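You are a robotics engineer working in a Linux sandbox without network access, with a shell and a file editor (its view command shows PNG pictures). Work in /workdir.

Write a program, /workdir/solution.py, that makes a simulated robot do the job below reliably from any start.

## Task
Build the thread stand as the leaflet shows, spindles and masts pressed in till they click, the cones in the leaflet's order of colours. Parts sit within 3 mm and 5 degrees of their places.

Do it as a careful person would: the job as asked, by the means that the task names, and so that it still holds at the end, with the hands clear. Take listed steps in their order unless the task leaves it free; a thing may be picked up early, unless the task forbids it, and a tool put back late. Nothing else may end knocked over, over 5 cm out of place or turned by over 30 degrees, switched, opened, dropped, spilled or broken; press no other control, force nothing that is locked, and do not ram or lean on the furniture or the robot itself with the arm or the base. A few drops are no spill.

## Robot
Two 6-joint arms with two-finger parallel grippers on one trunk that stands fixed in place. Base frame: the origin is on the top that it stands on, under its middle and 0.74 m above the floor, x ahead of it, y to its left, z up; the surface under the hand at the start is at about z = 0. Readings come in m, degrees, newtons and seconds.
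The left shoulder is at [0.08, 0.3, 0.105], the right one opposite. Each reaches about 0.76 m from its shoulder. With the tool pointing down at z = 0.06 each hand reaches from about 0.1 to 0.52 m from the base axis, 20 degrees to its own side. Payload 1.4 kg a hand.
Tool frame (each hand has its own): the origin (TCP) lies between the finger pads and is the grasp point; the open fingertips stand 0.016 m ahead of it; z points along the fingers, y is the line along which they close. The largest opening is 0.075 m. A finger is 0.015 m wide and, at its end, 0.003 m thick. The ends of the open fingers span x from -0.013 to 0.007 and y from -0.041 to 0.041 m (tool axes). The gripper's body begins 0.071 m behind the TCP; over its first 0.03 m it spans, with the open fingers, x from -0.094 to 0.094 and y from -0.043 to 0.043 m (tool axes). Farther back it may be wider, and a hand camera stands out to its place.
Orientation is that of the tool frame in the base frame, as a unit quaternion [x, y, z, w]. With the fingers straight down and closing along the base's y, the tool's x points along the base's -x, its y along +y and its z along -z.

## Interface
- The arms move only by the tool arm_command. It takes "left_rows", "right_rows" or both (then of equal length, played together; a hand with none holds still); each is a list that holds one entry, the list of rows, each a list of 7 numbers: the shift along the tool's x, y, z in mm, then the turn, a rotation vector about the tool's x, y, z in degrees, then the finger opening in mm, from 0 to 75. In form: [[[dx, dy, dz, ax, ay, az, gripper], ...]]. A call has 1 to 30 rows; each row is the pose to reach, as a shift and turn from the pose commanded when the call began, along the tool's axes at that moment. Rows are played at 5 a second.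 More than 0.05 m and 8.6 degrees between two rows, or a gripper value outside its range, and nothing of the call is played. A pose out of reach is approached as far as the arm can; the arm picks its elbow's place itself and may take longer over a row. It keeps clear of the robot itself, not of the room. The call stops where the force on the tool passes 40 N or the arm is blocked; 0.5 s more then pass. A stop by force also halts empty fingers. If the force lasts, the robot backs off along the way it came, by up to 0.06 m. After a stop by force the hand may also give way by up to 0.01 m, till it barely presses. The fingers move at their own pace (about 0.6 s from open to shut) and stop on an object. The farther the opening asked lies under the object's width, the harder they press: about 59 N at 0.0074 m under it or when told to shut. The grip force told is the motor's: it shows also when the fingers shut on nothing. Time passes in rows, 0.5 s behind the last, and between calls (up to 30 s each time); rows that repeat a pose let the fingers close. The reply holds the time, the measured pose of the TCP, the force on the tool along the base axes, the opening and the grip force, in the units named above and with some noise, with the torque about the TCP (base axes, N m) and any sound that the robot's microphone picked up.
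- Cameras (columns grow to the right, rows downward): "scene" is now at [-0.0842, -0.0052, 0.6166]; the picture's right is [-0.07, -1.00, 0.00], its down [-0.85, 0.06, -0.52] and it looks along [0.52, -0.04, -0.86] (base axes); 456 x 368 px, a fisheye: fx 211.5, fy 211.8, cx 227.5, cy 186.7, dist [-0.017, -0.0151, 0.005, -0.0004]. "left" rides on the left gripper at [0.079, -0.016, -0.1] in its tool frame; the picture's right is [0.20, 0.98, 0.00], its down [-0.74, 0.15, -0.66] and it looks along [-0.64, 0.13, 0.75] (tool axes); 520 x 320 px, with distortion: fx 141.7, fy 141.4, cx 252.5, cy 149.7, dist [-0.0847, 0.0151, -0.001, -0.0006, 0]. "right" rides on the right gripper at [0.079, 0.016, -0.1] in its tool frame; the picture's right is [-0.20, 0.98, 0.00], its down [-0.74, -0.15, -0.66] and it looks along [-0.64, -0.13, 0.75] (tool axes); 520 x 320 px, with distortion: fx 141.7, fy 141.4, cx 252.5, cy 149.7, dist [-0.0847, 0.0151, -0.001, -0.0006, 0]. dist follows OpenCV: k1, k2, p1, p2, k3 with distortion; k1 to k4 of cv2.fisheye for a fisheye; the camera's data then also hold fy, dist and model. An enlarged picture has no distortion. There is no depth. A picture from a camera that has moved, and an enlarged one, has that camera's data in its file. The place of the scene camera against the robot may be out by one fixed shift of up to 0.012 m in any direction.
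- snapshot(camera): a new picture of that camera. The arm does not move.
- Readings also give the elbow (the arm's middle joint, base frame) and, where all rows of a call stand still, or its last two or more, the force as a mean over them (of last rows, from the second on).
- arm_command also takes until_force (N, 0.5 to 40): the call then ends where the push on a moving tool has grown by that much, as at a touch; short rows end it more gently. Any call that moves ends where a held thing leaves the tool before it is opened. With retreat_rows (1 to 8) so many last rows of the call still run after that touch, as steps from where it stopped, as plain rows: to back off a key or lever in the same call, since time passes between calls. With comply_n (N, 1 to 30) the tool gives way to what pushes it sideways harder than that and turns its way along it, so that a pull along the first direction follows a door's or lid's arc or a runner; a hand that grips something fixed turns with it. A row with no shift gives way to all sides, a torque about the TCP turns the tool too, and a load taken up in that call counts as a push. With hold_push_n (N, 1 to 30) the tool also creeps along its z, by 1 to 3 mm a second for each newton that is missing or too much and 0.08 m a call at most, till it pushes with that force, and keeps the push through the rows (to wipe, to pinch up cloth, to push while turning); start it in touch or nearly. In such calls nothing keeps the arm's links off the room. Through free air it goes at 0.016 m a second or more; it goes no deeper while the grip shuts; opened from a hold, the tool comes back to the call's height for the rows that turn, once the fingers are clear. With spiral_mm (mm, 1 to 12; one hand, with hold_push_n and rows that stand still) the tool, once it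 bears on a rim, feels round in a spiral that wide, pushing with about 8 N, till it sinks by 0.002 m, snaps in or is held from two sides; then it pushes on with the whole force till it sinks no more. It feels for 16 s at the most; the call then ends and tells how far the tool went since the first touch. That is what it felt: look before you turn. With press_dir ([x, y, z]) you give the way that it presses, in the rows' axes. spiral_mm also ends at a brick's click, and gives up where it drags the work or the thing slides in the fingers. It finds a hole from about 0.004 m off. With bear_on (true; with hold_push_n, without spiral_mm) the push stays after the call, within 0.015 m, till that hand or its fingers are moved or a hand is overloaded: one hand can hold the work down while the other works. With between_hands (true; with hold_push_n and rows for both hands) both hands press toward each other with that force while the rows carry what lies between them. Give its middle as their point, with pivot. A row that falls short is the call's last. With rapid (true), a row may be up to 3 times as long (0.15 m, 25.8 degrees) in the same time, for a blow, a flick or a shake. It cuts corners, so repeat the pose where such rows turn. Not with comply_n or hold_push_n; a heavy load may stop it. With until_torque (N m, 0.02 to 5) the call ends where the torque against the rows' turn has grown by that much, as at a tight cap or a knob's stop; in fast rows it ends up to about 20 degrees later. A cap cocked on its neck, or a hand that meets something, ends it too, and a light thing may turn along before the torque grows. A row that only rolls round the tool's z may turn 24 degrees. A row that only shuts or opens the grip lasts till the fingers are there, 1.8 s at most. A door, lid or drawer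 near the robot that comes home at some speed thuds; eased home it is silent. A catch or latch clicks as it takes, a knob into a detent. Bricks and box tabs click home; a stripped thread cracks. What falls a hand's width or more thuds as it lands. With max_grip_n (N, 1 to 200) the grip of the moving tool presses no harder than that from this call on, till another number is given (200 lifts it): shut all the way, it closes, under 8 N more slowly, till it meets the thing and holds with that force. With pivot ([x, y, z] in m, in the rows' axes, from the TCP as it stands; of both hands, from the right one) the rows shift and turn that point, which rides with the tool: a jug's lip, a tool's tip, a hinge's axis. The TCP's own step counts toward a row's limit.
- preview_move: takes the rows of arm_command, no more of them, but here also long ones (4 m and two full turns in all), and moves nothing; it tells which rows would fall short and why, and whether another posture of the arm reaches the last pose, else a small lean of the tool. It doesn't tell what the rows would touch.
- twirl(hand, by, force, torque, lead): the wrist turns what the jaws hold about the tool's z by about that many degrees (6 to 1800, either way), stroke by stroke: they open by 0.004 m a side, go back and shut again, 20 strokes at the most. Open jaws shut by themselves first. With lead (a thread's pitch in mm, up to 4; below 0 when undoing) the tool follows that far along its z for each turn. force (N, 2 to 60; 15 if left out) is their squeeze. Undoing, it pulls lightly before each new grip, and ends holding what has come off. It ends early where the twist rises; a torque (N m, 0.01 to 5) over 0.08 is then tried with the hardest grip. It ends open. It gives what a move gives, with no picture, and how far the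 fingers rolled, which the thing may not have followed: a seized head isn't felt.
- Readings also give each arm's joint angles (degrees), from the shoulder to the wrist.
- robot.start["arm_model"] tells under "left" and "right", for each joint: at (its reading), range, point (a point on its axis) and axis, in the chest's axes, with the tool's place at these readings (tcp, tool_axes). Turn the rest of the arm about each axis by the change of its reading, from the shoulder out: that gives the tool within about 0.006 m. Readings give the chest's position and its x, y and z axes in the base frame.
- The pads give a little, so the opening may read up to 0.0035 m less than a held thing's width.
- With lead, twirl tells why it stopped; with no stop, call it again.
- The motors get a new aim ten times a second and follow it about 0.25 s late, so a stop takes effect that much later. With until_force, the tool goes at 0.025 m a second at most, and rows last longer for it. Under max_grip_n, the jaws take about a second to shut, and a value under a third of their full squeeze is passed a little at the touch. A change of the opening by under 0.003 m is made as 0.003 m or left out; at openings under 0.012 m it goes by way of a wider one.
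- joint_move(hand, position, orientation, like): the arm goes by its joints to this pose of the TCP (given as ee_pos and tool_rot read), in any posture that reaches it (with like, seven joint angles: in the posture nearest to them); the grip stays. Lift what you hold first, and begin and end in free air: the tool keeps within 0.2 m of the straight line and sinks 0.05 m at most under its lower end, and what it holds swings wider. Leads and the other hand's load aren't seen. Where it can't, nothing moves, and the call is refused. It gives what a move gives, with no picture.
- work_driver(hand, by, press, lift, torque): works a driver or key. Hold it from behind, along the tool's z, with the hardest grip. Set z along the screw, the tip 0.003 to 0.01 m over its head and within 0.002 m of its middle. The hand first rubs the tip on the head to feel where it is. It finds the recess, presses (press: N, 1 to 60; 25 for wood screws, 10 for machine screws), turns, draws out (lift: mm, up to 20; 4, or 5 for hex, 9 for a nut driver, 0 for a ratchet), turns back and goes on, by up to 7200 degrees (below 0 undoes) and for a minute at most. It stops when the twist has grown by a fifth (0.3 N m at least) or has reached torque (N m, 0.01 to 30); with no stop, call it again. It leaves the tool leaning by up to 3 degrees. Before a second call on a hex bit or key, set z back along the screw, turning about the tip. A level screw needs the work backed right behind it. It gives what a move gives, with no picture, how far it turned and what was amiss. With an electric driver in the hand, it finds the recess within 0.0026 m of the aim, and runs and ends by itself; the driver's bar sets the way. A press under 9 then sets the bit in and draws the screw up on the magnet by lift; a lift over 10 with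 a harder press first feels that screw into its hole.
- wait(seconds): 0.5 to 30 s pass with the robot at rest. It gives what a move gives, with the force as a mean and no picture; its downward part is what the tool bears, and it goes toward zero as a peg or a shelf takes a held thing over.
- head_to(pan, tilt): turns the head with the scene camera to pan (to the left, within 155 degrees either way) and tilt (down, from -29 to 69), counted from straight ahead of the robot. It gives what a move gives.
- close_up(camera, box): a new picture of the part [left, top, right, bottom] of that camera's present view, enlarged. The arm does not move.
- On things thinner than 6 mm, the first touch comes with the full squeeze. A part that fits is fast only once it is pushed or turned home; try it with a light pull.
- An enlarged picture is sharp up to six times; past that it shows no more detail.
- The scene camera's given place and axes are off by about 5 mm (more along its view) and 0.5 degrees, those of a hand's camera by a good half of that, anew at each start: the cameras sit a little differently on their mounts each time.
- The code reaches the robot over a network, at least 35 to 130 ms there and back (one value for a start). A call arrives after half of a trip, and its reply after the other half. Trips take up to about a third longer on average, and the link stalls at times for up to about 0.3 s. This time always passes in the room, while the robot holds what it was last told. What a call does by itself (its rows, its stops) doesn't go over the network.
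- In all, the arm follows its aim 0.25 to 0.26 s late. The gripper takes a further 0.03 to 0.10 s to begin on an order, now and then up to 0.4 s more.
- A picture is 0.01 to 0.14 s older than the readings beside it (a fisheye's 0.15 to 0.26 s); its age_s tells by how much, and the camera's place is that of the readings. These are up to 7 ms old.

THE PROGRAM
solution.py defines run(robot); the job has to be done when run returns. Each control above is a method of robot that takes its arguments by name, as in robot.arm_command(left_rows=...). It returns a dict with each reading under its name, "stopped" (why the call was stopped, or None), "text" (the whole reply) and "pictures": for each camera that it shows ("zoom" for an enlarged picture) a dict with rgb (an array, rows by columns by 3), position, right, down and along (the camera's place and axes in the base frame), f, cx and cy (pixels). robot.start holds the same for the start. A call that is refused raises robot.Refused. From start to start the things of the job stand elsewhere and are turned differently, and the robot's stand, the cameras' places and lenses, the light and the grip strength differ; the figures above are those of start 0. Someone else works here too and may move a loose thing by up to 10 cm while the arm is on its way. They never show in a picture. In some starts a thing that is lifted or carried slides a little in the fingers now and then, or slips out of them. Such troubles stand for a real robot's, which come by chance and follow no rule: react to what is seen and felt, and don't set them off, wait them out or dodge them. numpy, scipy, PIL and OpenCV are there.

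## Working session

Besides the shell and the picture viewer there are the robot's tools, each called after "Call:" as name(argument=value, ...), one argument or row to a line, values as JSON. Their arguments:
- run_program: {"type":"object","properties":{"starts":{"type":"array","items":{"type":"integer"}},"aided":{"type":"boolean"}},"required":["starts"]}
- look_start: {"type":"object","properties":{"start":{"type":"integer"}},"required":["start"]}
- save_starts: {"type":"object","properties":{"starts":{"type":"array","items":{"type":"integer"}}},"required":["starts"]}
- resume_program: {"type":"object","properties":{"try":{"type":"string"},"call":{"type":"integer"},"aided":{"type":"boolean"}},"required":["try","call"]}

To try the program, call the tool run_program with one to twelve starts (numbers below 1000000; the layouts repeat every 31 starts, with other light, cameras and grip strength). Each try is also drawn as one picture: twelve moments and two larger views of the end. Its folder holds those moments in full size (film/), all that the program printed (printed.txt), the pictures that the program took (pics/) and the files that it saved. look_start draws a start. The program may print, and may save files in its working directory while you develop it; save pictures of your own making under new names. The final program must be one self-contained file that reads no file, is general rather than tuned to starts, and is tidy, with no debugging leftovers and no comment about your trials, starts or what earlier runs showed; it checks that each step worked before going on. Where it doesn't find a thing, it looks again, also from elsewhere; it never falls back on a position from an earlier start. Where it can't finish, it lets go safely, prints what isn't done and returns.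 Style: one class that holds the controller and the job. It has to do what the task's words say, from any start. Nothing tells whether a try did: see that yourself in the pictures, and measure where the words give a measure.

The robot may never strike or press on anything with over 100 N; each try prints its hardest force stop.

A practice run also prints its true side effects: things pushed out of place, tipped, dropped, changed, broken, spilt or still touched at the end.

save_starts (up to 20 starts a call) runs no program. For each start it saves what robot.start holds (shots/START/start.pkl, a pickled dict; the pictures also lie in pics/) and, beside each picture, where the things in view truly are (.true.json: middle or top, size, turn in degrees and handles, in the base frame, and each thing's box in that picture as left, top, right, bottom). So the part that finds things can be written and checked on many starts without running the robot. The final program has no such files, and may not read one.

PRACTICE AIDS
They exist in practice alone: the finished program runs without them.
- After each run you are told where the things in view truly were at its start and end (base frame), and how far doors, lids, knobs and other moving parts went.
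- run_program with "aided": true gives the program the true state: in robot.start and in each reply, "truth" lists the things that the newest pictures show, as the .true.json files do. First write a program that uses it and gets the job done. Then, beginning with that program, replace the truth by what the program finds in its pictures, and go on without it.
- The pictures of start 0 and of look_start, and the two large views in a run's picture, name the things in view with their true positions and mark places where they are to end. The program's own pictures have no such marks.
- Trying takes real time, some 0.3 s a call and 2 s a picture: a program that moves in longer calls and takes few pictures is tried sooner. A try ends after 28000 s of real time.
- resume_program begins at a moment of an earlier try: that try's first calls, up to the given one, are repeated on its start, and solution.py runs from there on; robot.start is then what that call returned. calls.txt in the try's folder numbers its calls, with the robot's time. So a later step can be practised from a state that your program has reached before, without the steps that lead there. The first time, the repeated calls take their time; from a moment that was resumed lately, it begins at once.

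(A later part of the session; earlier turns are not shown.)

```bash
cd /workdir; sed -n 1,560p src/70_job.py
```

```text
# ---------------------------------------------------------------- the job

class Hitch(Exception):
    """A step did not go as it should."""


@contextmanager
def forgiving():
    """Whatever goes wrong ends this block, and the job goes on."""
    try:
        yield
    except Exception as hitch:
        print(f'trying again: {hitch}')


@contextmanager
def shunning(arm, T):
    """If this block fails for any reason but a slip, later plans prefer other poses than T."""
    try:
        yield
    except Hitch as hitch:
        arm.shunned += [] if 'left the tool' in str(hitch) else [T] * (3 if 'reach' in str(hitch) else 1)
        raise


class Slot:
    """A place for a part: its pose in the base's frame, and how far above it the part engages."""

    def __init__(self, name, kind, T, entry=0.0, colour=None):
        self.name, self.kind, self.T, self.entry, self.colour = name, kind, T, entry, colour or COLOUR_OF[kind]
        self.pressed = self.done = False

    def part(self, base):
        return Thing(self.kind, base @ self.T, colour=self.colour)


def stand_slots(colours):
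    """The places on the stand, in the leaflet's order."""
    steps = [('spindle', SPINDLE_HOLES, -0.016, 0.016), ('holder', SPINDLE_HOLES, 0.0, 0.085),
             ('cone', SPINDLE_HOLES, 0.0045, 0.08), ('mast', MAST_HOLES, -0.016, 0.016)]
    slots = [Slot(f'{kind} {k + 1}', kind, pose(hole + height * UP), entry, colours[k] if kind == 'cone' else None)
             for kind, holes, height, entry in steps for k, hole in enumerate(holes)]
    for slot in slots:
        slot.pressed = slot.colour == 'steel'
    return slots + [Slot('the guide bar', 'bar', pose(0.134 * UP), 0.018)]


def within(misses, tolerance):
    """Whether these misses are within the tolerance sideways, and small in height."""
    return np.linalg.norm(misses[:, :2], axis=1).max() < tolerance and abs(misses[:, 2]).max() < 0.003


def parked_joints(hand):
    return np.array([98.0 * SIDE[hand], 12, 55, 80, 0, 0])


SQUEEZE = {'spindle': 200, 'mast': 200, 'holder': 25, 'cone': 20, 'bar': 40}
Lookout = namedtuple('Lookout', 'hand place yaw')
LOOKOUTS = [Lookout(hand, [x, y, 0.21], yaw) for hand, x, y, yaw in (
    ('right', 0.06, -0.28, 0), ('right', 0.09, -0.15, 70), ('right', -0.12, -0.3, -10), ('right', -0.2, -0.1, 80),
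    ('left', 0.09, 0.2, -70), ('left', 0.03, 0.3, 0), ('left', -0.15, 0.4, 30), ('left', -0.2, 0.12, -80))]
ROUNDS, REGRIP, SCENE_DOUBT = 60, 3.0, 0.0012


class Job:
    def __init__(self, robot):
        self.robot = robot
        self.arms = [ArmState(hand, robot.start) for hand in ('right', 'left')]
        self.scene = self.base = self.bench = self.leaflet = self.rack = None
        self.fixtures = HEAD_POST + [arm_links(hand, parked_joints(hand))[0] for hand in SIDE]
        self.loose, self.slots, self.mirages, self.berths = [], [], [], []
        self.clicked = False

    # ------------------------------------------------------------ moving

    def call(self, name, **arguments):
        reply = getattr(self.robot, name)(**arguments)
        for arm in self.arms:
            arm.update(reply)
        heard = [line for line in reply['text'].splitlines() if line.startswith('heard')]
        self.clicked |= any('snap' in line or 'click' in line for line in heard)
        return reply

    def play(self, arm, poses, **options):
        """Commands these poses, in rows short enough."""
        path = []
        for before, T in zip([arm.command] + poses, poses):
            distance, angle = gap(before, T)
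            count = int(max(distance / 0.045, angle / 8)) + 1
            path += [blend(before, T, (k + 1) / count) for k in range(count)]
        for first in range(0, len(path), 30):
            steps = [inverse(arm.command) @ T for T in path[first:first + 30]]
            rows = [np.r_[1000 * D[:3, 3], np.degrees(rotvec(D[:3, :3])), 1000 * arm.opening].tolist() for D in steps]
            try:
                reply = self.call('arm_command', **{arm.hand + '_rows': [rows]}, **options)
            except self.robot.Refused as refusal:
                raise Hitch(f'a move was refused: {refusal}')
            arm.command = path[first:first + 30][-1]
            if reply['stopped'] or 'out of reach' in reply['text']:
                self.lose_step()
                arm.halted = True
                if 'left the tool' in reply['text']:
                    arm.held = None
                raise Hitch(f"the {arm.hand} arm stopped: {reply['stopped'] or 'out of reach'}")

    def follow(self, arm, poses):
        """Takes the tool through these true poses; each joint's command leads by its friction and its load."""
        q, commands = arm.q, []
        lead = joints_for(arm.hand, arm.command) - bearing(arm, q)
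        for T in poses:
            before, q = q, arm.joints_to(T)
            lead = np.clip(np.clip(lead, -FRICTION, FRICTION) + 4 * (q - before), -FRICTION, FRICTION)
            commands.append(tool_pose(arm.hand, bearing(arm, q) + lead))
        self.play(arm, commands + commands[-1:])

    def glide(self, arm, T, step=0.012):
        """Goes straight to T."""
        start = arm.tool
        distance, angle = gap(start, T)
        count = int(max(distance / step, angle / 4)) + 1
        self.follow(arm, [blend(start, T, (k + 1) / count) for k in range(count)])

    def travel(self, arm, T):
        """Goes to T round whatever is in the way."""
        self.regain_step(arm)
        points = hand_points(arm.hand, round(1000 * max(arm.width, arm.opening)))
        if arm.held:
            points = np.vstack([points, apply(arm.held.T, arm.held.surface(0.008))])
        path = slowing(route(arm.hand, arm.tool, T, points, self.obstacles(), self.berths))
        self.follow(arm, [tool_pose(arm.hand, q) for q in path])

    def settle(self, arm, T, points, tolerance):
        """Brings these points of the tool where pose T has them, moving as few joints as will do."""
        boost, last = np.zeros(6), np.zeros(6)
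        weights = np.r_[np.tile([2 / tolerance, 2 / tolerance, 1000], len(points)), 170, 170, 125]
        for _ in range(8):
            now = arm.tool
            misses, twist = apply(T, points) - apply(now, points), difference(T, now)[3:]
            if within(misses, tolerance) and np.linalg.norm(twist) < np.radians(1):
                return
            _, origins, axes = arm_chain(arm.hand, arm.q)
            J = np.vstack([joint_twists(origins, axes, p)[:3] for p in apply(now, points)] + [axes.T])
            J, wanted, options = np.radians(J) * weights[:, None], np.r_[misses.ravel(), twist] * weights, []
            for use in np.array(list(product((True, False), repeat=6))[:-1]):
                step = np.zeros(6)
                step[use] = np.linalg.lstsq(J[:, use], wanted, rcond=None)[0]
                options.append((((J @ step - wanted) ** 2).sum() + ((J * JERK)[:, use] ** 2).sum(), step))
            step = min(options, key=lambda option: option[0])[1]
            way, before = np.sign(step), arm.q
            boost = np.where(way == last, boost, 0)
            idle = np.clip(joints_for(arm.hand, arm.command) - bearing(arm, before), -0.7 * FRICTION, 0.7 * FRICTION)
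            q = bearing(arm, before) + np.where(way != 0, step + way * (FRICTION + boost), idle)
            self.play(arm, [tool_pose(arm.hand, np.clip(q, JOINT_LOW, JOINT_HIGH))])
            boost, last = boost + 0.12 * ((arm.q - before) * way < 0.5 * abs(step)), way

    def set_fingers(self, arm, opening, **options):
        arm.opening = opening
        self.play(arm, [arm.command], **options)

    def lose_step(self):
        """A stop or a joint move sets the commanded poses of both arms to about the measured ones."""
        for arm in self.arms:
            arm.command, arm.in_step = arm.read.copy(), False

    def regain_step(self, arm):
        """A joint move on the spot makes this arm's commanded pose exactly known again."""
        if arm.in_step:
            return
        T = shifted(arm.read, 0.002 * UP)
        try:
            self.call('joint_move', hand=arm.hand, position=T[:3, 3].tolist(),
                      orientation=Rot.from_matrix(T[:3, :3]).as_quat().tolist())
            self.lose_step()
            arm.command, arm.in_step = T, True
        except self.robot.Refused:
            pass

    def rise(self, arm, height):
        start = arm.tool
        self.follow(arm, [tool_pose(arm.hand, raised(arm.hand, start, h)) for h in np.arange(0.01, height, 0.02)])
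        arm.halted = False

    def hover(self, arm, point, yaw, tilt):
        """Goes to a point given in the workplace's frame; the hand leans more where it has to."""
        T = pose(apply(self.bench, point), tool_axes(yaw, tilt))
        self.travel(arm, arm.tool_at(raised(arm.hand, T, 0)))
        self.register(arm)

    def park(self, arm):
        T = tool_pose(arm.hand, parked_joints(arm.hand))
        if gap(arm.tool, T)[0] > 0.04:
            self.travel(arm, T)

    # ------------------------------------------------------------ seeing

    def step(self):
        """The empty places of the leaflet's first step that is not done."""
        waiting = [slot for slot in self.slots if not slot.done]
        return [slot for slot in waiting if slot.kind == waiting[0].kind]

    def built(self):
        return [slot.part(self.base) for slot in self.slots if slot.done]

    def things(self, but=None):
        stand = [Thing('base', self.base)] + self.built() if self.base is not None else []
        return [t for t in stand + self.loose + ([self.rack] if self.rack else []) if t is not but]

    def obstacles(self, but=None):
        return self.fixtures + self.things(but)

    def clutter(self, but=None):
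        """What hides a lying rod, or might be taken for one."""
        rim = Thing('rim', self.base, BASE_RIM)
        return [t for t in self.obstacles(but) if t.kind not in ('ground', 'base', 'rack')] + [rim]

    def floor(self, P):
        """The height of what things at these places rest on."""
        supports = [Thing('mat', self.bench, [MAT]), Thing('base', self.base)] + ([self.rack] if self.rack else [])
        return np.max([t.box[1, 2] * (t.distance(P * [1, 1, 0] + MAT_Z * UP) < 0.001) for t in supports], axis=0)

    def screens(self, point, eye):
        """The leaflet, if the point lies behind its face and the eye before it."""
        if self.leaflet is None:
            return []
        point_behind, eye_behind = apply(inverse(self.leaflet.T), [point, eye])[:, 0] > 0.01
        return [self.leaflet] if point_behind and not eye_behind else []

    def zoom(self, arm, points, margin=0.0):
        """An enlarged picture of these points, by this arm's camera or, for None, by the scene camera."""
        wide = View(arm.lens, arm.camera_at(arm.q)[0]) if arm else self.scene
        points = np.array([p + d for p in points for d in margin * np.vstack([np.eye(3), -np.eye(3)])])
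        points = points[(points - wide.eye) @ wide.T[:3, 2] > 0.5 * np.linalg.norm(points - wide.eye, axis=1)]
        if len(points) == 0:
            return None
        uv = np.clip(wide.project(points), 0, [wide.w, wide.h])
        box = np.r_[np.floor(uv.min(0)), np.ceil(uv.max(0))].astype(int)
        if min(box[2:] - box[:2]) < 8:
            return None
        picture = self.robot.close_up(camera=arm.hand if arm else 'scene', box=box.tolist())['pictures']['zoom']
        view = View(picture, wide.T, arm.white if arm else self.scene.white)
        view.cover = HEAD_POST + self.screens(points.mean(0), wide.eye)
        for other in self.arms:
            solids = hand_solids(other.hand, other.width)
            links = arm_links(other.hand, other.q + np.degrees(other.x[:6]))
            view.cover += [Thing('robot', other.tool, solids[:7] if other is arm else solids)]
            view.cover += links[:2] if other is arm else links
        return view

    def sight(self, guess, reaches):
        """The base's pose near this guess, as the scene camera sees it, or None."""
        view = self.zoom(None, apply(guess, BASE_CORNERS), 0.015 + reaches[0])
        sighting = view and next(filter(None, (sight_base(view, guess, reach) for reach in reaches)), None)
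        if sighting is None or sighting.marks < 3:
            return None

        def misses(x):
            return sighting.misses(self.scene.T, nudged(guess, np.array([x[0], x[1], 0, 0, 0, x[2]])))
        x = least_squares(misses, np.zeros(3), x_scale=0.01, loss='soft_l1', f_scale=0.4).x
        return nudged(guess, np.array([x[0], x[1], 0, 0, 0, x[2]])) if np.median(abs(misses(x))) < 0.5 else None

    def track_base(self, far=False):
        """Finds where the base lies now; with `far` also where it has been moved a long way."""
        base = self.sight(self.base, (0.006, 0.02))
        if base is None and far:
            sighted = (self.sight(guess, (0.03,)) for guess in base_guesses(self.overview()))
            base = next((T for T in sighted if T is not None), None)
        if base is not None:
            self.base = base

    def register(self, arm):
        """Lets the hand's camera see the base, to learn where the hand truly is."""
        reach = min(0.05, 2.5 * np.linalg.norm(arm.doubts(self.base[:3, 3])) + 0.004)
        view = self.zoom(arm, apply(self.base, BASE_TOP), max(0.012, reach))
        if view is None:
            return False
        sighting = sight_base(view, self.base, reach)
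        if sighting is None and 0.012 <= reach < 0.025:
            sighting = sight_base(view, self.base, 0.011)
        if not (sighting and arm.learn(arm.joints_of(view.data), sighting.view.T, sighting.information(self.base))):
            return False
        if arm.white is None:
            arm.white = white_of(sighting.view, self.base)
        return True

    def look_at(self, part, arm=None, margin=0.025):
        """The loose part as it lies now, or None if it is not there. It also shows the arm where its hand is."""
        near, far = arm and self.zoom(arm, part.points(), margin), self.zoom(None, part.points(), 0.02)
        views, others = [view for view in (near, far) if view], self.things(part)
        if near:
            near.doubts = arm.doubts(part.centre, SCENE_DOUBT)
        found = views and (self.fit_lying_rod if part.view else self.fit_at_rest)(part, views, others)
        if not found:
            return None
        return found.at(shifted(found.T, -arm.adjust(found.centre, -found.drift, SCENE_DOUBT))) if near else found

    def fit_at_rest(self, part, views, others):
        found = fit_along(part, views, resting_spread(part, 0.005), others)
        if len(views) > 1 and (part.lean > 25 or found.match < 0.45):
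            free = fit(fit(part, views, motions(0.007, 7), others), views, motions(0.003, 3), others)
            found = max(found, free, key=lambda f: f.match)
        if len(views) > 1 and part.lean > 25 and found.match < 0.45 and part.kind in ('cone', 'holder'):
            free = fit_anyhow(part, views, others)
            found = free if free.match > 0.47 and min(t.distance(free.centre) for t in others) > 0.004 else found
        if part.kind == 'bar':
            rolled = found.turned([0, 1, 0], np.copysign(90, found.T[2, 0]))
            rolled = fit(rolled, views, resting_spread(found, 0.003), others)
            found = max(found, rolled, key=lambda f: f.match * (0.3 + np.mean([eyelet_share(v, f) for v in views])))
        return found if found.match > LEAST_MATCH[part.kind] else None

    def fit_lying_rod(self, rod, views, others):
        """The rod where the nearest view agrees with the one that it was found in, with its point where that shows."""
        found = rested(rod, [views[0], rod.view], self.obstacles(rod), self.clutter(rod))
        if found.match < LEAST_STEEL:
            return None
        spread = motions([0.001, 0.001, 0.0003], [0.3, 0.3, 1])
        found = fit_ends(found, views, spread, others, self.base)
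        flipped = found.turned([1, 0, 0], 180)
        votes = rod.votes + sum(taper(view, found, others) - taper(view, flipped, others)
                                for view in (views if rod.votes else views + [rod.view]))
        found.votes = flipped.votes = abs(votes)
        return found if votes > 0 else fit(flipped, views, spread, others)

    def search(self, overview, arm, kind, colour, count):
        """Looks closely at each patch of the colour in the overview, till `count` such parts are known."""
        part, found = Thing(kind, np.eye(4), colour=colour), []
        fixed = [t for t in self.fixtures if t.kind in ('leaflet', 'robot')]
        alike = [t for t in self.things() if t.colour == part.colour or t.kind == 'base' and kind != 'holder']
        area = Thing('area', self.bench, [OWN_AREA])
        for point in patches(overview, part.colour, 0.008, area, fixed + alike)[:count + 4] if count > 0 else ():
            if any(t.distance(point) < 0.012 for t in found):
                continue
            view = self.zoom(arm, [point], 1.3 * part.radius + 0.01)
            thing = view and identify(part, view, point, self.things() + found, self.floor)
            if self.credible(thing) and area.distance(thing.centre * [1, 1, 0]) < 0.005 and min(
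                    t.distance(thing.centre) for t in self.things() + found + fixed) > 0.004:
                found.append(thing)
            if sum(t.match > 0.5 for t in found) >= count:
                break
        return sorted(found, key=lambda t: -t.match)[:max(count, 0)]

    def overview(self, arm=None):
        return self.zoom(arm, apply(self.bench, OWN_AREA.surface(0.05)))

    def missing(self, kind, colour=None):
        """How many such parts are neither on the stand nor known to lie anywhere."""
        return (sum(slot.kind == kind and colour in (None, slot.colour) for slot in self.slots)
                - sum(thing.kind == kind and colour in (None, thing.colour) for thing in self.things()))

    def search_rack(self, overview):
        """Finds the rack, and the missing rods that stand in it."""
        before, now = self.rack, self.rack and self.look_at(self.rack)
        self.rack = None
        self.rack = now or next(iter(self.search(overview, None, 'rack', None, 1)), before)
        if before and gap(before.T, self.rack.T)[0] > 0.005:
            self.loose = [t for t in self.loose if t.kind not in RODS]
        rods = [Thing(kind, self.rack.T @ pose(socket)) for kind, socket in RACK_SOCKETS if self.rack]
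        self.search_places(rods, before is not None)

    def search_stand(self):
        """Finds missing parts of the present step that have fallen into one of its places."""
        slots = self.step()
        self.search_places([Thing(slot.kind, shifted(self.base, 0.006 * slot.pressed * UP) @ slot.T, colour=colour)
                            for slot in slots for colour in sorted({s.colour for s in slots})], True)

    def search_places(self, guesses, fallen):
        """Looks for missing parts at these poses. A rod that has fallen into a hole may lean far."""
        for part in guesses:
            if self.missing(part.kind, part.colour) > 0 and all(level_gap(t.T, part.T) > 0.01 for t in self.loose):
                view = fallen and part.kind in RODS and self.zoom(None, part.points(), 0.5 * part.height)
                if view:
                    stuck = leant(part, view, np.r_[part.T[:2, 3], self.floor(part.centre)], self.things())
                    part = stuck if stuck.match > 0.5 and self.apart(stuck) else part
                self.loose += filter(self.credible, [self.look_at(part)])

    def glimpses(self, arm):
        """What looks like a missing rod to one camera, as it goes over the workplace piece by piece."""
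        rods = [Thing(kind, np.eye(4)) for kind in RODS if self.missing(kind) > 0]
        supports, known, found = self.obstacles(), self.clutter(), []
        for rod, place in product(rods, apply(self.bench, TILES)):
            view = (arm is None or np.linalg.norm(place - arm.tool[:3, 3]) < 0.38) and self.zoom(arm, [place], 0.14)
            for guess in steel_streaks(view, place, rod, known) if view else ():
                now = rested(guess, [view], supports, known)
                now.view = view
                found += [now] if now.match > LEAST_STEEL else []
            view = arm is None and self.zoom(None, [place, place + rod.height * UP], 0.11)
            for guess in upright_streaks(view, place, rod, self.built() + self.loose, self.floor) if view else ():
                spread = motions([0.005, 0.001, 0.0003], [0.5, 0.5, 0], turn(UP, heading(guess.centre - view.eye)))
                now = fit(guess, [view], spread, self.things(), 2)
                found += [now] if now.match > 0.54 and now.seen > 0.4 else []
        return sorted(found, key=lambda t: -t.match * t.height)

    def search_rods(self, arm):
        """Looks for missing rods that lie or stand about, and checks each from elsewhere with a hand's camera."""
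        for rod in self.glimpses(arm)[:6]:
            nearest = sorted(LOOKOUTS, key=lambda out: np.linalg.norm(apply(self.bench, out.place) - rod.centre))
            for lookout in nearest[:3]:
                if self.missing(rod.kind) > 0 and self.credible(rod) and self.apart(rod):
                    other = self.look_out(lookout)
                    if rod.view is None or np.linalg.norm(rod.view.eye - apply(other.tool, other.mount[:3, 3])) > 0.08:
                        now = self.look_at(rod, other, 0.07)
                        if now and self.apart(now):
                            self.loose.append(now)
                            break
            else:
                self.mirages.append(rod)

    def apart(self, rod):
        """Whether this rod is another than those that are known."""
        return all(t.distance(rod.points(0.01)).mean() > 0.008 for t in self.things() if t.kind in RODS)

    def credible(self, part):
        """Whether this is a part, and not one that a closer look has shown to be none."""
        return part and all(t.kind != part.kind or np.linalg.norm(t.centre - part.centre) > 0.006 for t in self.mirages)

    def survey(self, arm=None):
        """Checks that the loose parts are where they were, and looks for those that are missing."""
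        overview = self.overview(arm)
        if overview is None:
            return
        for part in [t for t in self.loose if t.colour != 'steel' and arm is None]:
            now = fit(part, [overview], resting_spread(part, 0.002), self.things(part), 1)
            if now.seen > 0.3 and (now.match < 0.3 or gap(now.T, part.T)[0] > 0.006):
                self.replace(part, self.look_at(part))
        for kind, colour in [('bar', None), ('holder', None)] + [('cone', colour) for colour in THREADS]:
            self.loose += self.search(overview, arm, kind, colour, self.missing(kind, colour))
        if arm is None:
            if max(map(self.missing, RODS)) > 0:
                self.search_rack(overview)
            self.search_stand()

    def look_out(self, lookout):
        arm, other = sorted(self.arms, key=lambda a: a.hand != lookout.hand)
        self.park(other)
        self.hover(arm, lookout.place, lookout.yaw, 25)
        return arm

    def seek(self, kinds):
        """Looks round, also with the hands' cameras, till no part of these kinds is missing."""
        for lookout in [None] + LOOKOUTS:
            if max(map(self.missing, kinds)) <= 0:
                break
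            arm = lookout and self.look_out(lookout)
            if arm:
                self.survey(arm)
            self.search_rods(arm)
        for arm in self.arms:
            self.park(arm)

    def replace(self, part, now):
        self.loose = [t for t in self.loose if t is not part] + ([now] if now else [])

    def inspect(self):
        """Whether the uppermost parts sit in their places. One that is caught out of it counts as loose."""
        done, parts = [slot for slot in self.slots if slot.done], self.built()
        view = parts and self.zoom(None, np.vstack([part.outline for part in parts]), 0.015)
        for k, (slot, part) in enumerate(zip(done, parts)):
            if any(t.kind != 'bar' and level_gap(t.T, part.T) < 0.012 for t in parts[k + 1:] + self.loose):
                continue
            now = fit(part, [view], motions([0.001, 0.001, 0.003], [2, 2, 0.3]), self.things(), 2)
            if not seated(now, part):
                closer = self.zoom(None, part.points(), 0.05)
                now = fit(part, [closer], motions([0.002, 0.002, 0.015], [5, 5, 1]), self.things())
                astray = now.match > 0.5 and not seated(now, part)
                slot.done = not astray and (slot.pressed or seated(now, part) or now.seen < 0.2)
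                self.loose += [now] if astray else []
        return all(slot.done for slot in done)

    def gauge(self, arm, unsure=False):
        """Measures how the part lies in the fingers, and where the hand is with it. With `unsure`, a rod or the
        bar may be held far from the place that was meant."""
        kind = arm.held.kind
        others, unsure = self.built() if kind == 'mast' else [], unsure and kind in (*RODS, 'bar')
        for widen in (1, 3, 8):
            tool = arm.tool
            part = arm.held.at(tool @ arm.held.T)
            spread = motions(np.array([0.002 * widen, 0.0007, 0.002 * widen]), [0.7, 2.5 * widen, 0.7], tool[:3, :3],
                             tool[:3, 3], part.centre)
            near, far = (self.zoom(camera, part.points(), 0.008 * widen + 0.02 * unsure) for camera in (arm, None))
            if far:
                far.doubts = arm.doubts(part.centre)
            views = [view for view in (near, far) if view]
            if unsure and kind in RODS:
                found = fit_ends(part, views, spread, others, self.base)
            else:
                found = (fit_along if unsure else fit)(part, views, spread, others)
            if found.match > (0.4 if kind in RODS else 0.26):
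                arm.held = found.at(inverse(tool) @ found.T)
                arm.adjust(found.centre, found.drift)
                return True
        return False

    # ------------------------------------------------------------ getting ready

    def calibrate_mount(self, arm):
        """Finds how the camera sits on the hand, by the fingertips against the wall."""
        for yaw in (10, -10, 25):
            yaw *= SIDE[arm.hand]
            self.travel(arm, pose(arm_foot(arm.hand) + turn(UP, yaw) @ [0.3, 0, 0.32], tool_axes(yaw, 78)))
            view = self.zoom(arm, apply(arm.tool, fingertips(arm.width)), 0.014)
            mount = mount_from_fingertips(View(view.data, arm.given_mount), arm.width)
            if mount is not None:
                arm.mount = mount
                return

    def find_base(self):
        for pan, tilt in ((-5, 55), (15, 55), (-25, 50)):
            self.call('head_to', pan=pan, tilt=tilt)
            self.scene = View(self.robot.snapshot(camera='scene')['pictures']['scene'])
            for guess in base_guesses(self.scene):
                sighting = sight_base(self.zoom(None, apply(guess, BASE_CORNERS), 0.03), guess, 0.04)
                if sighting and sighting.marks >= 9:
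                    self.base = level_frame(self.scene.T @ inverse(sighting.view.T) @ guess)
                    self.scene = self.scene.moved(self.base @ inverse(guess) @ sighting.view.T)
                    sighting = sight_base(self.zoom(None, apply(self.base, BASE_CORNERS), 0.015), self.base, 0.006)
                    self.scene = View(self.scene.data, sighting.view.T, white_of(sighting.view, self.base))
                    return
        raise Hitch('the base is not to be seen')

    def read_leaflet(self):
        for points in (apply(self.leaflet.T, LEAFLET_CONES.reshape(-1, 3)), self.leaflet.outline):
            order = colour_order(self.zoom(None, points, 0.02), self.leaflet.T)
            if order:
                return order
        raise Hitch('the colours on the leaflet could not be read')

    def calibrate_arm(self, arm):
        """Shows the base to the hand's camera from several sides."""
        side = SIDE[arm.hand]
        for place, yaw, tilt in (([-0.08, 0.1, 0.2], 25, 25), ([0.0, 0.05, 0.24], 0, 35), ([0.0, -0.03, 0.2], 25, 40),
                                 ([0.05, 0.1, 0.2], -20, 25), ([0.0, 0.3, 0.22], -65, 15)):
            point = np.array(place) * [1, side, 1]
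            self.hover(arm, point, heading(apply(self.bench, point) - arm_foot(arm.hand)) + yaw * side, tilt)
        self.park(arm)
        if arm.white is None:
            raise Hitch(f'the {arm.hand} camera does not see the base')

    def prepare(self):
        for arm in self.arms:
            self.rise(arm, 0.2)
            self.calibrate_mount(arm)
            self.park(arm)
        self.find_base()
        self.bench, self.leaflet = self.base, Thing('leaflet', self.base @ LEAFLET_PLACE, [LEAFLET])
        self.fixtures += [Thing('ground', np.eye(4), [Block((-0.3, 1), (-1, 1), (-0.2, 0))]),
                          Thing('ground', self.bench, [MAT]), Thing('rest', self.bench, BAR_REST), self.leaflet]
        self.fixtures += [Thing('leaflet', self.bench @ T, [block]) for T, block in NEIGHBOURS]
        self.berths = [Thing('berth', self.bench @ NEXT_LEAFLET_PLACE, [BERTH])]
        self.slots = stand_slots(self.read_leaflet())
        self.survey()
        for arm in self.arms:
            self.calibrate_arm(arm)
        self.seek(SQUEEZE)

    # ------------------------------------------------------------ choosing

    def lift_for(self, part):
        """The straight way by which a part comes free of what it stands in or on."""
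        foot = apply(inverse(self.base), part.T[:3, 3])
```

```bash
cd /workdir; python3 psim.py 26 bar; python3 psim.py 28 cone; cat runs/035_start26/printed.txt runs/035_start28/printed.txt runs/035_start30/printed.txt
```

```text
26 FAIL there is no way to take a bar 14s
28 cone yellow -> cone 2  5s cost 1.1 right [282. 120. 54.] lean 0 grip 20/66 | take 0.0 p[280. 116. 72.] hd 60 tilt 20 o61 | put 0.8 p[365. -46. 100.] hd 60 tilt 20
28 cone blue -> cone 3  4s cost 2.6 left [385. 220. 54.] lean 0 grip 40/64 | take 0.0 p[379. 221. 71.] hd -10 tilt 40 o61 | put 0.7 p[366. -94. 99.] hd -80 tilt 40
28 cone white -> cone 4  5s cost 2.4 right [419. 140. 54.] lean 0 grip 40/64 | take 0.0 p[415. 135. 71.] hd 50 tilt 40 o61 | put 0.6 p[ 363. -163. 99.] hd 50 tilt 40
28 cone green -> a free place (lean 95) 60s cost 15.8 left [116. 80. 19.] lean 95 grip 100/61 | take 1.5 p[102. 80. 25.] hd -119 tilt 9 o61 | put 9.9 p[293. 160. 31.] hd 180 tilt 5
28 cone green -> cone 5  1s cost 6.8 right [307. 160. 25.] lean 95 grip 60/62 | take 2.9 p[292. 160. 31.] hd -0 tilt 35 o61 | put 1.2 p[ 362. -221. 96.] hd 50 tilt 60
28 FAIL there is no way to take a cone 16s
trying again: a cone is not where it was
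trying again: a cone is not where it was
trying again: a cone is not where it was
looking again: there is no way to take a bar
looking again: there is no way to take a bar
looking again: there is no way to take a bar
not done: the guide bar
looking again: there is no way to take a cone
looking again: there is no way to take a cone
looking again: there is no way to take a cone
not done: cone 1, mast 1, mast 2, the guide bar
trying again: a cone is not where it was
looking again: there is no way to take a cone
looking again: there is no way to take a cone
trying again: a cone is not where it was
trying again: a cone is not where it was
looking again: there is no way to take a cone
not done: cone 4, mast 1, mast 2, the guide bar
```

```bash
cd /workdir; sed -n 560,990p src/70_job.py
```

```text
        foot = apply(inverse(self.base), part.T[:3, 3])
        entries = [slot.entry + slot.T[2, 3] - foot[2] for slot in self.slots
                   if slot.kind == part.kind and np.linalg.norm(foot[:2] - slot.T[:2, 3]) < 0.01 and part.lean < 30]
        return max([0.04] + [entry + 0.018 for entry in entries]) * UP

    def way_to(self, targets, arm, grip, obstacles, bound=NEVER):
        """The cheapest way to bring a part in this grip to one of the targets: slots, each with its price."""
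        best = None
        for slot, price in sorted(targets, key=lambda target: target[1]):
            if price >= bound or slot.entry and not grip.camera_below and slot.kind != 'bar':
                continue
            part = slot.part(self.base)
            eased = part.kind == 'holder' and not slot.entry and part.lean < 10
            carry, eye = ((slot.entry + 0.018) * UP, self.scene.eye) if slot.entry else (0.04 * UP, None)
            way = best_way(arm, part, grip.eased() if eased else grip, carry, obstacles, bound - price, eye,
                           slot.pressed)
            if way:
                bound = way.cost + price
                best = way._replace(cost=bound, slot=slot)
        return best

    def plan(self, part, targets, arms, bound=NEVER, but=None):
        """The cheapest plan to take the part to one of the targets."""
        best, obstacles, lift = None, self.obstacles(but or part), self.lift_for(part)
        beside = [Thing('ground', t.T, t.solids) if t.kind in ('base', 'rack') and part.lean > 45
                  and t.distance(part.centre) < 0.015 and t.box[1, 2] < part.centre[2] else t for t in obstacles]
        least = min([NEVER] + [price for _, price in targets])
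        for grip, arm in product(grips(part.kind), arms):
            left = bound - grip.cost
            take = left > least and best_way(arm, part, grip, lift, beside, left - least)
            put = take and self.way_to(targets, arm, grip, obstacles, left - take.cost)
            if put:
                bound = grip.cost + take.cost + put.cost
                best = Plan(bound, arm, part, grip, take, put, targets)
        return best

    def free_places(self, part):
        """Level places within easy reach that have the most room round them."""
        others = [t for t in self.obstacles(part) if t.kind != 'ground']
        places = grid(np.arange(-0.28, 0.16, 0.02), np.arange(-0.36, 0.52, 0.02), MAT_Z - BASE_Z).reshape(-1, 3)
        to_edge = abs(Block(*zip(MAT.low[:2], MAT.high[:2]), (-1, 1)).distance(places))
        places = apply(self.bench, places[to_edge > 0.03])
        reach = np.min([abs(np.linalg.norm((places - arm_foot(hand))[:, :2], axis=1) - 0.31) for hand in SIDE], axis=0)
        room = np.min([t.distance(places + 0.01 * UP) for t in others], axis=0)
        parked = [link for hand in SIDE for link in arm_links(hand, parked_joints(hand))]
        in_view = clearances(np.linspace(places, self.scene.eye, 24, axis=1), parked + HEAD_POST, 0.04)
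        merit = np.minimum(room, 0.09) - 0.3 * np.maximum(reach - 0.04, 0) + 2 * in_view
        for _ in range(4):
            place = places[np.argmax(merit)]
            merit[np.linalg.norm(places - place, axis=1) < 0.11] = -1
            yield place

    def spots(self, part, lying):
        """Slots where the part may be set down for a while, lying or standing. A rod on its point will soon lie."""
        poses, entry, turns = [], 0.0, resting_turns(part.kind, heading(self.bench[:3, 1]))
        if part.kind in RODS and not lying:
            poses = [self.rack.T @ pose(socket) for kind, socket in RACK_SOCKETS if self.rack and kind == part.kind]
            entry = 0.018
        elif part.kind == 'bar' and not lying:
            poses = [self.bench @ BAR_ON_REST]
        else:
            turns = turns if part.kind == 'bar' else turns[1:] if lying else turns[:1]
            for place, R in product(self.free_places(part), turns + [turn([1, 0, 0], 180)] * (part.kind in RODS)):
                height = self.floor(place) - ((part.corners - part.middle) @ R.T)[:, 2].min()
                poses.append(pose(np.r_[place[:2], height] - R @ part.middle, R))
        others = [t for t in self.obstacles(part) if t.kind not in ('ground', 'rest', 'rack' if entry else '')]
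        return [Slot('a free place', part.kind, inverse(self.base) @ T, entry, part.colour) for T in poses
                if clearances(part.at(T).points()[None], others)[0] > 0.012]

    def places_aside(self, part):
        """Targets for setting the part down, better standing than lying."""
        return [(spot, REGRIP * lying) for lying in (False, True) for spot in self.spots(part, lying)]

    def detour(self, part, targets, bound):
        """A plan that first sets the part down where it is better to take."""
        best, aside = None, []
        for lying in (False, True):
            onward, limit = targets + aside, bound - REGRIP
            for spot in self.spots(part, lying):
                then = self.plan(spot.part(self.base), onward, self.arms, limit, part)
                if then:
                    aside, limit = aside + [(spot, REGRIP + then.cost)], min(limit, then.cost + 3)
            best = self.plan(part, aside, self.arms, bound) or best
            bound = best.cost if best else bound
        return best

    def make_room(self, part):
        """A plan that takes away a loose thing that lies close beside the part."""
        for other in self.loose:
            if other.kind not in RODS and other is not part and other.distance(part.points(0.01)).min() < 0.03:
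                targets = [(spot, price) for spot, price in self.places_aside(other)
                           if spot.part(self.base).distance(part.points(0.01)).min() > 0.05]
                plan = self.plan(other, targets, self.arms, 20)
                if plan:
                    return plan

    def choose(self, slots):
        """The plan for the next part of this step. What lies on the base is in the way, and goes first."""
        parts = [t for t in self.loose if t.kind == slots[0].kind]
        base = Thing('base', self.base)
        in_way = [t for t in parts if base.distance(t.points()).min() < 0.003 and t.centre[2] > BASE_Z]
        options = []
        for part in sorted(in_way or parts, key=lambda t: (not t.askew, (t.lean < 45) == (t.kind == 'cone'))):
            others = [t for t in self.loose if t is not part]
            targets = [(slot, 0.0) for slot in slots if slot.colour == part.colour
                       and all(t.distance(slot.part(self.base).points(0.01)).min() > 0.002 for t in others)][:1]
            plan = self.plan(part, targets, self.arms)
            if plan and plan.cost < (15 if part.askew else 5):
                return plan
            options.append((plan.cost if plan else NEVER, part, targets, plan))
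        for cost, part, targets, plan in sorted(options, key=lambda option: option[0]):
            plan = cost > 9 and self.detour(part, targets, cost) or plan
            plan = (not plan or plan.take.cost > 15) and self.make_room(part) or plan
            if plan:
                return plan
        raise Hitch(f'there is no way to take a {slots[0].kind}')

    # ------------------------------------------------------------ handling

    def approach(self, plan):
        """Brings the open hand near the part and looks at it. Gives the plan for the part as it lies now."""
        arm = plan.arm
        for _ in range(4):
            arm.opening = arm.loose_opening = plan.take.opening
            with shunning(arm, plan.take.T):
                self.travel(arm, shifted(plan.take.T, plan.take.free))
            self.register(arm)
            before, part = plan.part, self.look_at(plan.part, arm)
            self.replace(before, part)
            if part is None:
                self.mirages.append(before)
                arm.shunned.append(plan.take.T)
                raise Hitch(f'a {before.kind} is not where it was')
            if gap(before.T, part.T)[0] < 0.006 and gap(before.T, part.T)[1] < 7:
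                take = plan.take._replace(T=part.T @ inverse(before.T) @ plan.take.T)
                return plan._replace(part=part, take=take)
            plan = self.plan(part, plan.targets, [arm], plan.cost + 6)
            if plan is None:
                raise Hitch(f'a {part.kind} lies otherwise than thought')
        raise Hitch(f'a {part.kind} does not keep still')

    def take(self, plan):
        """Grips the part and lifts it. The fingertips touch the ground beside a lying rod."""
        arm, part, T = plan.arm, plan.part, plan.take.T
        for share in (0.75, 0.15):
            self.glide(arm, shifted(T, share * plan.take.free))
            if gap(arm.tool, shifted(T, share * plan.take.free))[0] > 0.009:
                arm.halted = True
                raise Hitch(f'something is in the way to the {part.kind}')
        if part.kind in RODS and part.lean > 45:
            self.settle(arm, shifted(T, 0.15 * plan.take.free), np.zeros((1, 3)), 0.0015)
            self.glide(arm, shifted(T, -0.004 * UP), 0.004)
        else:
            self.glide(arm, T, 0.005)
            self.settle(arm, T, np.zeros((1, 3)), 0.0015)
        self.set_fingers(arm, 0.0, max_grip_n=SQUEEZE[part.kind])
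        self.replace(part, None)
        arm.presses = 0
        if not 0.5 * plan.grip.width < arm.width < plan.grip.width + 0.005:
            raise Hitch(f'the fingers did not close on the {part.kind}')
        held, grip = inverse(arm.tool) @ part.T, inverse(part.T) @ T
        R = swing(held[:3, :3] @ grip[:3, 1], [0, 1, 0]) @ held[:3, :3]
        arm.held = part.at(pose(apply(held, grip[:3, 3]) * [1, 0, 1] - R @ grip[:3, 3], R))
        self.lift(arm, part, plan.take.carry)

    def in_rack(self, part):
        return bool(self.rack) and part.kind in RODS and self.rack.distance(part.T[:3, 3]) < -0.005

    def lift(self, arm, part, carry):
        """Lifts the gripped part. A rod that leans in its hole is first set upright, or the rack would come along."""
        start = arm.tool
        if self.in_rack(part):
            pivot = apply(part.T, 0.008 * UP)
            start = pose(pivot, swing(part.T[:3, 2], UP)) @ pose(-pivot) @ start
            self.glide(arm, start, 0.004)
        self.glide(arm, shifted(start, carry))
        if self.in_rack(part) and self.rack_hangs(part.T[:3, 3]):
            self.glide(arm, start)
            arm.held = None
            raise Hitch(f'the {part.kind} sticks in the rack')

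    def rack_hangs(self, socket):
        """Whether the rack is seen lifted at this socket."""
        view, others = self.zoom(None, self.rack.points(), 0.04), self.things(self.rack)
        still = fit(self.rack, [view], resting_spread(self.rack, 0.003), others, 2)
        lifted = self.rack.at(shifted(self.rack.T, 0.012 * UP))
        lifted = fit(lifted, [view], motions([0.004, 0.004, 0.01], [4, 5, 2]), others)
        height = apply(lifted.T @ inverse(self.rack.T), socket)[2] - socket[2]
        return lifted.match > max(still.match + 0.08, 0.4) and height > 0.012

    def tool_for(self, arm, goal, near):
        """The tool's pose that puts the held part at `goal`, turned about its axis to lie nearest to `near`."""
        spin = heading((inverse(goal) @ near @ arm.held.T)[:3, 0])
        if arm.held.kind == 'bar':
            spin = 180 * round(spin / 180)
        return goal @ pose([0, 0, 0], turn(UP, spin)) @ inverse(arm.held.T)

    def guiding_points(self, arm):
        return apply(arm.held.T, MAST_HOLES if arm.held.kind == 'bar' else np.zeros((1, 3)))

    def heights_over(self, arm, slot):
        return (apply(arm.tool, self.guiding_points(arm)) - (self.base @ slot.T)[:3, 3])[:, 2]

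    def on_pins(self, slot, doubt):
        """The bar's place on the masts' pins as they stand; the masts may lean by about `doubt` degrees."""
        offsets = []
        for hole, mast in zip(apply(self.base, MAST_HOLES), [part for part in self.built() if part.kind == 'mast']):
            spread = motions(np.zeros(3), [0.3 + doubt, doubt, 0], about=hole, centre=mast.centre)
            now = fit(mast, [self.zoom(None, mast.points(), 0.012)], spread, self.things())
            offsets.append(apply(now.T - mast.T, [0, 0, mast.height]) * (now.match > LEAST_MATCH['mast']))
        yaw = (offsets[1] - offsets[0]) @ self.base[:3, 0] / np.ptp(MAST_HOLES[:, 1])
        return nudged(self.base @ slot.T, np.r_[np.mean(offsets, axis=0)[:2], 0, 0, 0, yaw])

    def shoulder_turn(self, arm, q):
        """The turn of the shoulder alone that lowers the held part, at posture q, by a millimetre."""
        before, after = (apply(tool_pose(arm.hand, q + k * SHOULDER), self.guiding_points(arm)) for k in (0, 1))
        return SHOULDER * 0.001 / (before - after)[:, 2].mean()

    def dip(self, arm, millimetres):
        """Lowers the held part by the shoulder alone: joints that start together do not keep step."""
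        before = joints_for(arm.hand, arm.command)
        after = bearing(arm, arm.q) + millimetres * self.shoulder_turn(arm, arm.q) + 1.6 * FRICTION
        self.play(arm, [tool_pose(arm.hand, before + t * SHOULDER * (after - before)) for t in (0.4, 0.7, 1)])

    def aim(self, arm, slot, way, goal):
        """Holds the part, by sight, where a dip will take it into the mouth of `goal`."""
        tolerance = 0.0015 if slot.kind == 'cone' else 0.0007 if slot.kind == 'bar' else 0.0005
        self.regain_step(arm)
        for attempt in range(5):
            self.register(arm)
            if not self.gauge(arm):
                raise Hitch(f'{slot.name} is not to be seen in the fingers')
            q = arm.joints_to(shifted(self.tool_for(arm, goal, way.T), (slot.entry + 0.002) * UP))
            height = np.clip(1000 * (self.heights_over(arm, slot).mean() - slot.entry), 4.5, 7)
            T, points = arm.tool_at(q - (height - 2) * self.shoulder_turn(arm, q)), self.guiding_points(arm)
            misses = apply(T, points) - apply(arm.tool, points)
            if attempt and within(misses, 1.4 * tolerance):
                return
            if abs(misses).max() > 0.004:
                self.glide(arm, T)
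            self.settle(arm, T, points, tolerance)

    def press(self, arm, slot, way):
        """Pushes a rod straight down, harder and harder, till it clicks."""
        seat, self.clicked = self.tool_for(arm, self.base @ slot.T, way.T), False
        arm.presses += 1
        try:
            for force in range(6, 34, 3):
                height = self.heights_over(arm, slot)[0]
                if self.clicked or height < -0.008 or force > 12 and height > slot.entry - 0.005:
                    break
                q = pushing(arm.hand, arm.joints_to(shifted(seat, height * UP)), arm.held.T[:3, 3], force)
                self.play(arm, [tool_pose(arm.hand, np.clip(q, JOINT_LOW + 0.5, JOINT_HIGH - 0.5))] * 2)
            self.play(arm, [blend(arm.command, arm.read, t) for t in (0.4, 0.7, 0.9)])
        except Hitch:
            if arm.held is None:
                raise
        return self.clicked

    def insert(self, arm, way):
        """Puts the held part into or onto its place. After a miss it aims anew, and a little to the sides."""
        slot = way.slot
        along = unit((self.base @ slot.T)[:3, 3] * [1, 1, 0] - self.scene.eye * [1, 1, 0])
        across = cross(UP, along)
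        for tries, offset in enumerate((0, 0, -along, along, across, -across, -2 * along, 2 * along)):
            if arm.presses > 2:
                arm.held = arm.held.turned([1, 0, 0], 180)
                arm.held.votes, arm.presses = 1.0, 0
                raise Hitch(f'{slot.name} does not click, so it may be upside down')
            self.track_base()
            goal = self.on_pins(slot, 0.1 + 0.1 * tries) if slot.kind == 'bar' else self.base @ slot.T
            goal = shifted(goal, 0.001 * offset)
            self.aim(arm, slot, way, goal)
            seat, self.clicked = self.tool_for(arm, goal, way.T), False
            self.dip(arm, 1000 * (self.heights_over(arm, slot).mean() - slot.entry) + 4.5)
            self.glide(arm, shifted(seat, (slot.entry - 0.01) * UP), 0.004)
            depth = slot.entry - self.heights_over(arm, slot).max()
            if slot.pressed and depth > 0.0037 and (self.clicked or self.press(arm, slot, way)):
                return
            if not slot.pressed and depth > 0.0055:
                self.glide(arm, shifted(seat, 0.0005 * UP), 0.007)
                if self.heights_over(arm, slot).max() < 0.008:
                    return
            unsure = arm.presses > 0 or tries % 3 == 2 or depth < -0.003 or slot.kind == 'bar'
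            self.glide(arm, shifted(seat, (slot.entry + (0.025 if unsure and slot.pressed else 0.008)) * UP), 0.007)
            if unsure:
                self.gauge(arm, unsure)
        raise Hitch(f'{slot.name} does not go in')

    def true_up(self, arm, way):
        """The masts give a little and stay as they are pushed, so the seated bar is led to its very place by sight."""
        bar, spread = way.slot.part(self.base), motions([0.002, 0.003, 0], [0, 0, 0.5], self.base[:3, :3])
        for _ in range(16):
            now, gripped = fit(bar, [self.zoom(None, bar.points(), 0.012)], spread, self.things()), arm.opening == 0
            misses = apply(bar.T - now.T, MAST_HOLES) * (now.match > LEAST_MATCH['bar'])
            if within(misses, 0.001 if gripped else 0.0016) == gripped:
                self.set_fingers(arm, way.opening if gripped else 0.0)
            elif gripped:
                held = inverse(arm.tool) @ now.T
                beyond = shifted(bar.T, 0.4 * misses.mean(0))
                self.settle(arm, beyond @ inverse(held), apply(held, MAST_HOLES), 0.0006)
            else:
                return
        self.set_fingers(arm, way.opening)

    def back_out(self, arm, slot):
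        """Draws the held part straight off the place; one that does not come is to be let go where it is."""
        def depth():
            return slot.entry - self.heights_over(arm, slot).min() if arm.held else -np.inf

        for _ in range(3):
            with forgiving():
                if depth() > -0.004:
                    self.glide(arm, shifted(arm.tool, (depth() + 0.02) * UP), 0.007)
        if depth() > 0:
            arm.held = None

    def set_down(self, arm, way):
        """Lowers the held part till it rests on the free place."""
        drop = arm.held.at(way.T @ arm.held.T).box[0, 2] - way.slot.part(self.base).box[0, 2]
        self.glide(arm, shifted(way.T, -(drop + 0.001) * UP), 0.006)

    def put(self, arm, targets, unsure=True):
        """Brings the held part to one of the targets, and lets it go there."""
        def find_way():
            return self.way_to(targets, arm, Grip(inverse(arm.held.T), arm.width + 0.0015), self.obstacles())

        for _ in range(3):
            way, before = find_way(), arm.held.T
            if way is None:
                raise Hitch(f'the {arm.held.kind} cannot be put down in this grip')
            with shunning(arm, way.T):
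                self.travel(arm, shifted(way.T, way.carry))
            self.register(arm)
            self.gauge(arm, unsure)
            if gap(before, arm.held.T)[0] < 0.006 and gap(before, arm.held.T)[1] < 6:
                break
        try:
            with shunning(arm, way.T):
                (self.insert if way.slot.entry else self.set_down)(arm, way)
        except Hitch:
            self.back_out(arm, way.slot)
            raise
        part, arm.held, way.slot.done = arm.held.at(arm.tool @ arm.held.T), None, True
        self.set_fingers(arm, way.opening)
        if way.slot is self.slots[-1]:
            self.true_up(arm, way)
        self.glide(arm, shifted(arm.tool, way.free))
        if part.kind in RODS and abs(part.lean - 90) < 45:
            self.park(arm)
            part.view = self.zoom(None, part.points(), 0.06)
            self.loose.append(part)
        elif part.kind == 'bar' and way.slot is not self.slots[-1]:
            self.loose.append(way.slot.part(self.base))

    def carry_out(self, plan):
        """Takes a part and puts it in its place; if that fails with the part in the hand, it is set down."""
        arm = plan.arm
        with forgiving():
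            arm.failures += 1
            if arm.failures % 3 == 0:
                arm.forget()
                self.calibrate_arm(arm)
            plan = self.approach(plan)
            with shunning(arm, plan.take.T):
                self.take(plan)
            self.put(arm, plan.targets, not self.in_rack(plan.part))
            arm.failures = 0
        self.get_rid(arm, plan.targets)
        self.stand_clear(arm)

    def get_rid(self, arm, targets=None):
        """Puts what the hand still holds to one of the targets or, with none given, aside."""
        with forgiving():
            if arm.held:
                self.rise(arm, 0.04)
                self.put(arm, self.places_aside(arm.held) if targets is None else targets)

    def stand_clear(self, arm):
        """Empties the hand, lifts it off whatever it is at, and takes the arm out of the way."""
        for _ in range(2):
            self.get_rid(arm)
        for _ in range(3):
            with forgiving():
                part, arm.held = arm.held and arm.held.at(arm.tool @ arm.held.T), None
                if part:
                    self.glide(arm, shifted(arm.tool, (self.floor(part.centre) - part.box[0, 2]) * UP))
                if arm.opening == 0 or arm.halted:
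                    self.set_fingers(arm, arm.loose_opening)
                    self.rise(arm, 0.08)
                return self.park(arm)

    # ------------------------------------------------------------ the whole

    def build(self):
        stuck = 0
        for _ in range(ROUNDS):
            self.track_base(far=True)
            self.survey()
            if not self.inspect():
                continue
            slots = self.step()
            if not slots or stuck > 2:
                return
            try:
                self.seek([slots[0].kind])
                plan = self.choose(slots)
            except Hitch as hitch:
                print(f'looking again: {hitch}')
                self.loose, self.mirages, stuck = [t for t in self.loose if t.kind != slots[0].kind], [], stuck + 1
                for arm in self.arms:
                    self.stand_clear(arm)
                continue
            self.carry_out(plan)

    def run(self):
        try:
            self.prepare()
            self.build()
        except Exception as trouble:
            print(f'giving up: {trouble}')
        for arm in self.arms:
            self.stand_clear(arm)
        waiting = [slot.name for slot in self.slots if not slot.done]
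        print('not done: ' + ', '.join(waiting or ['the stand']) if waiting or not self.slots else 'the stand is built')


def run(robot):
    Job(robot).run()
```

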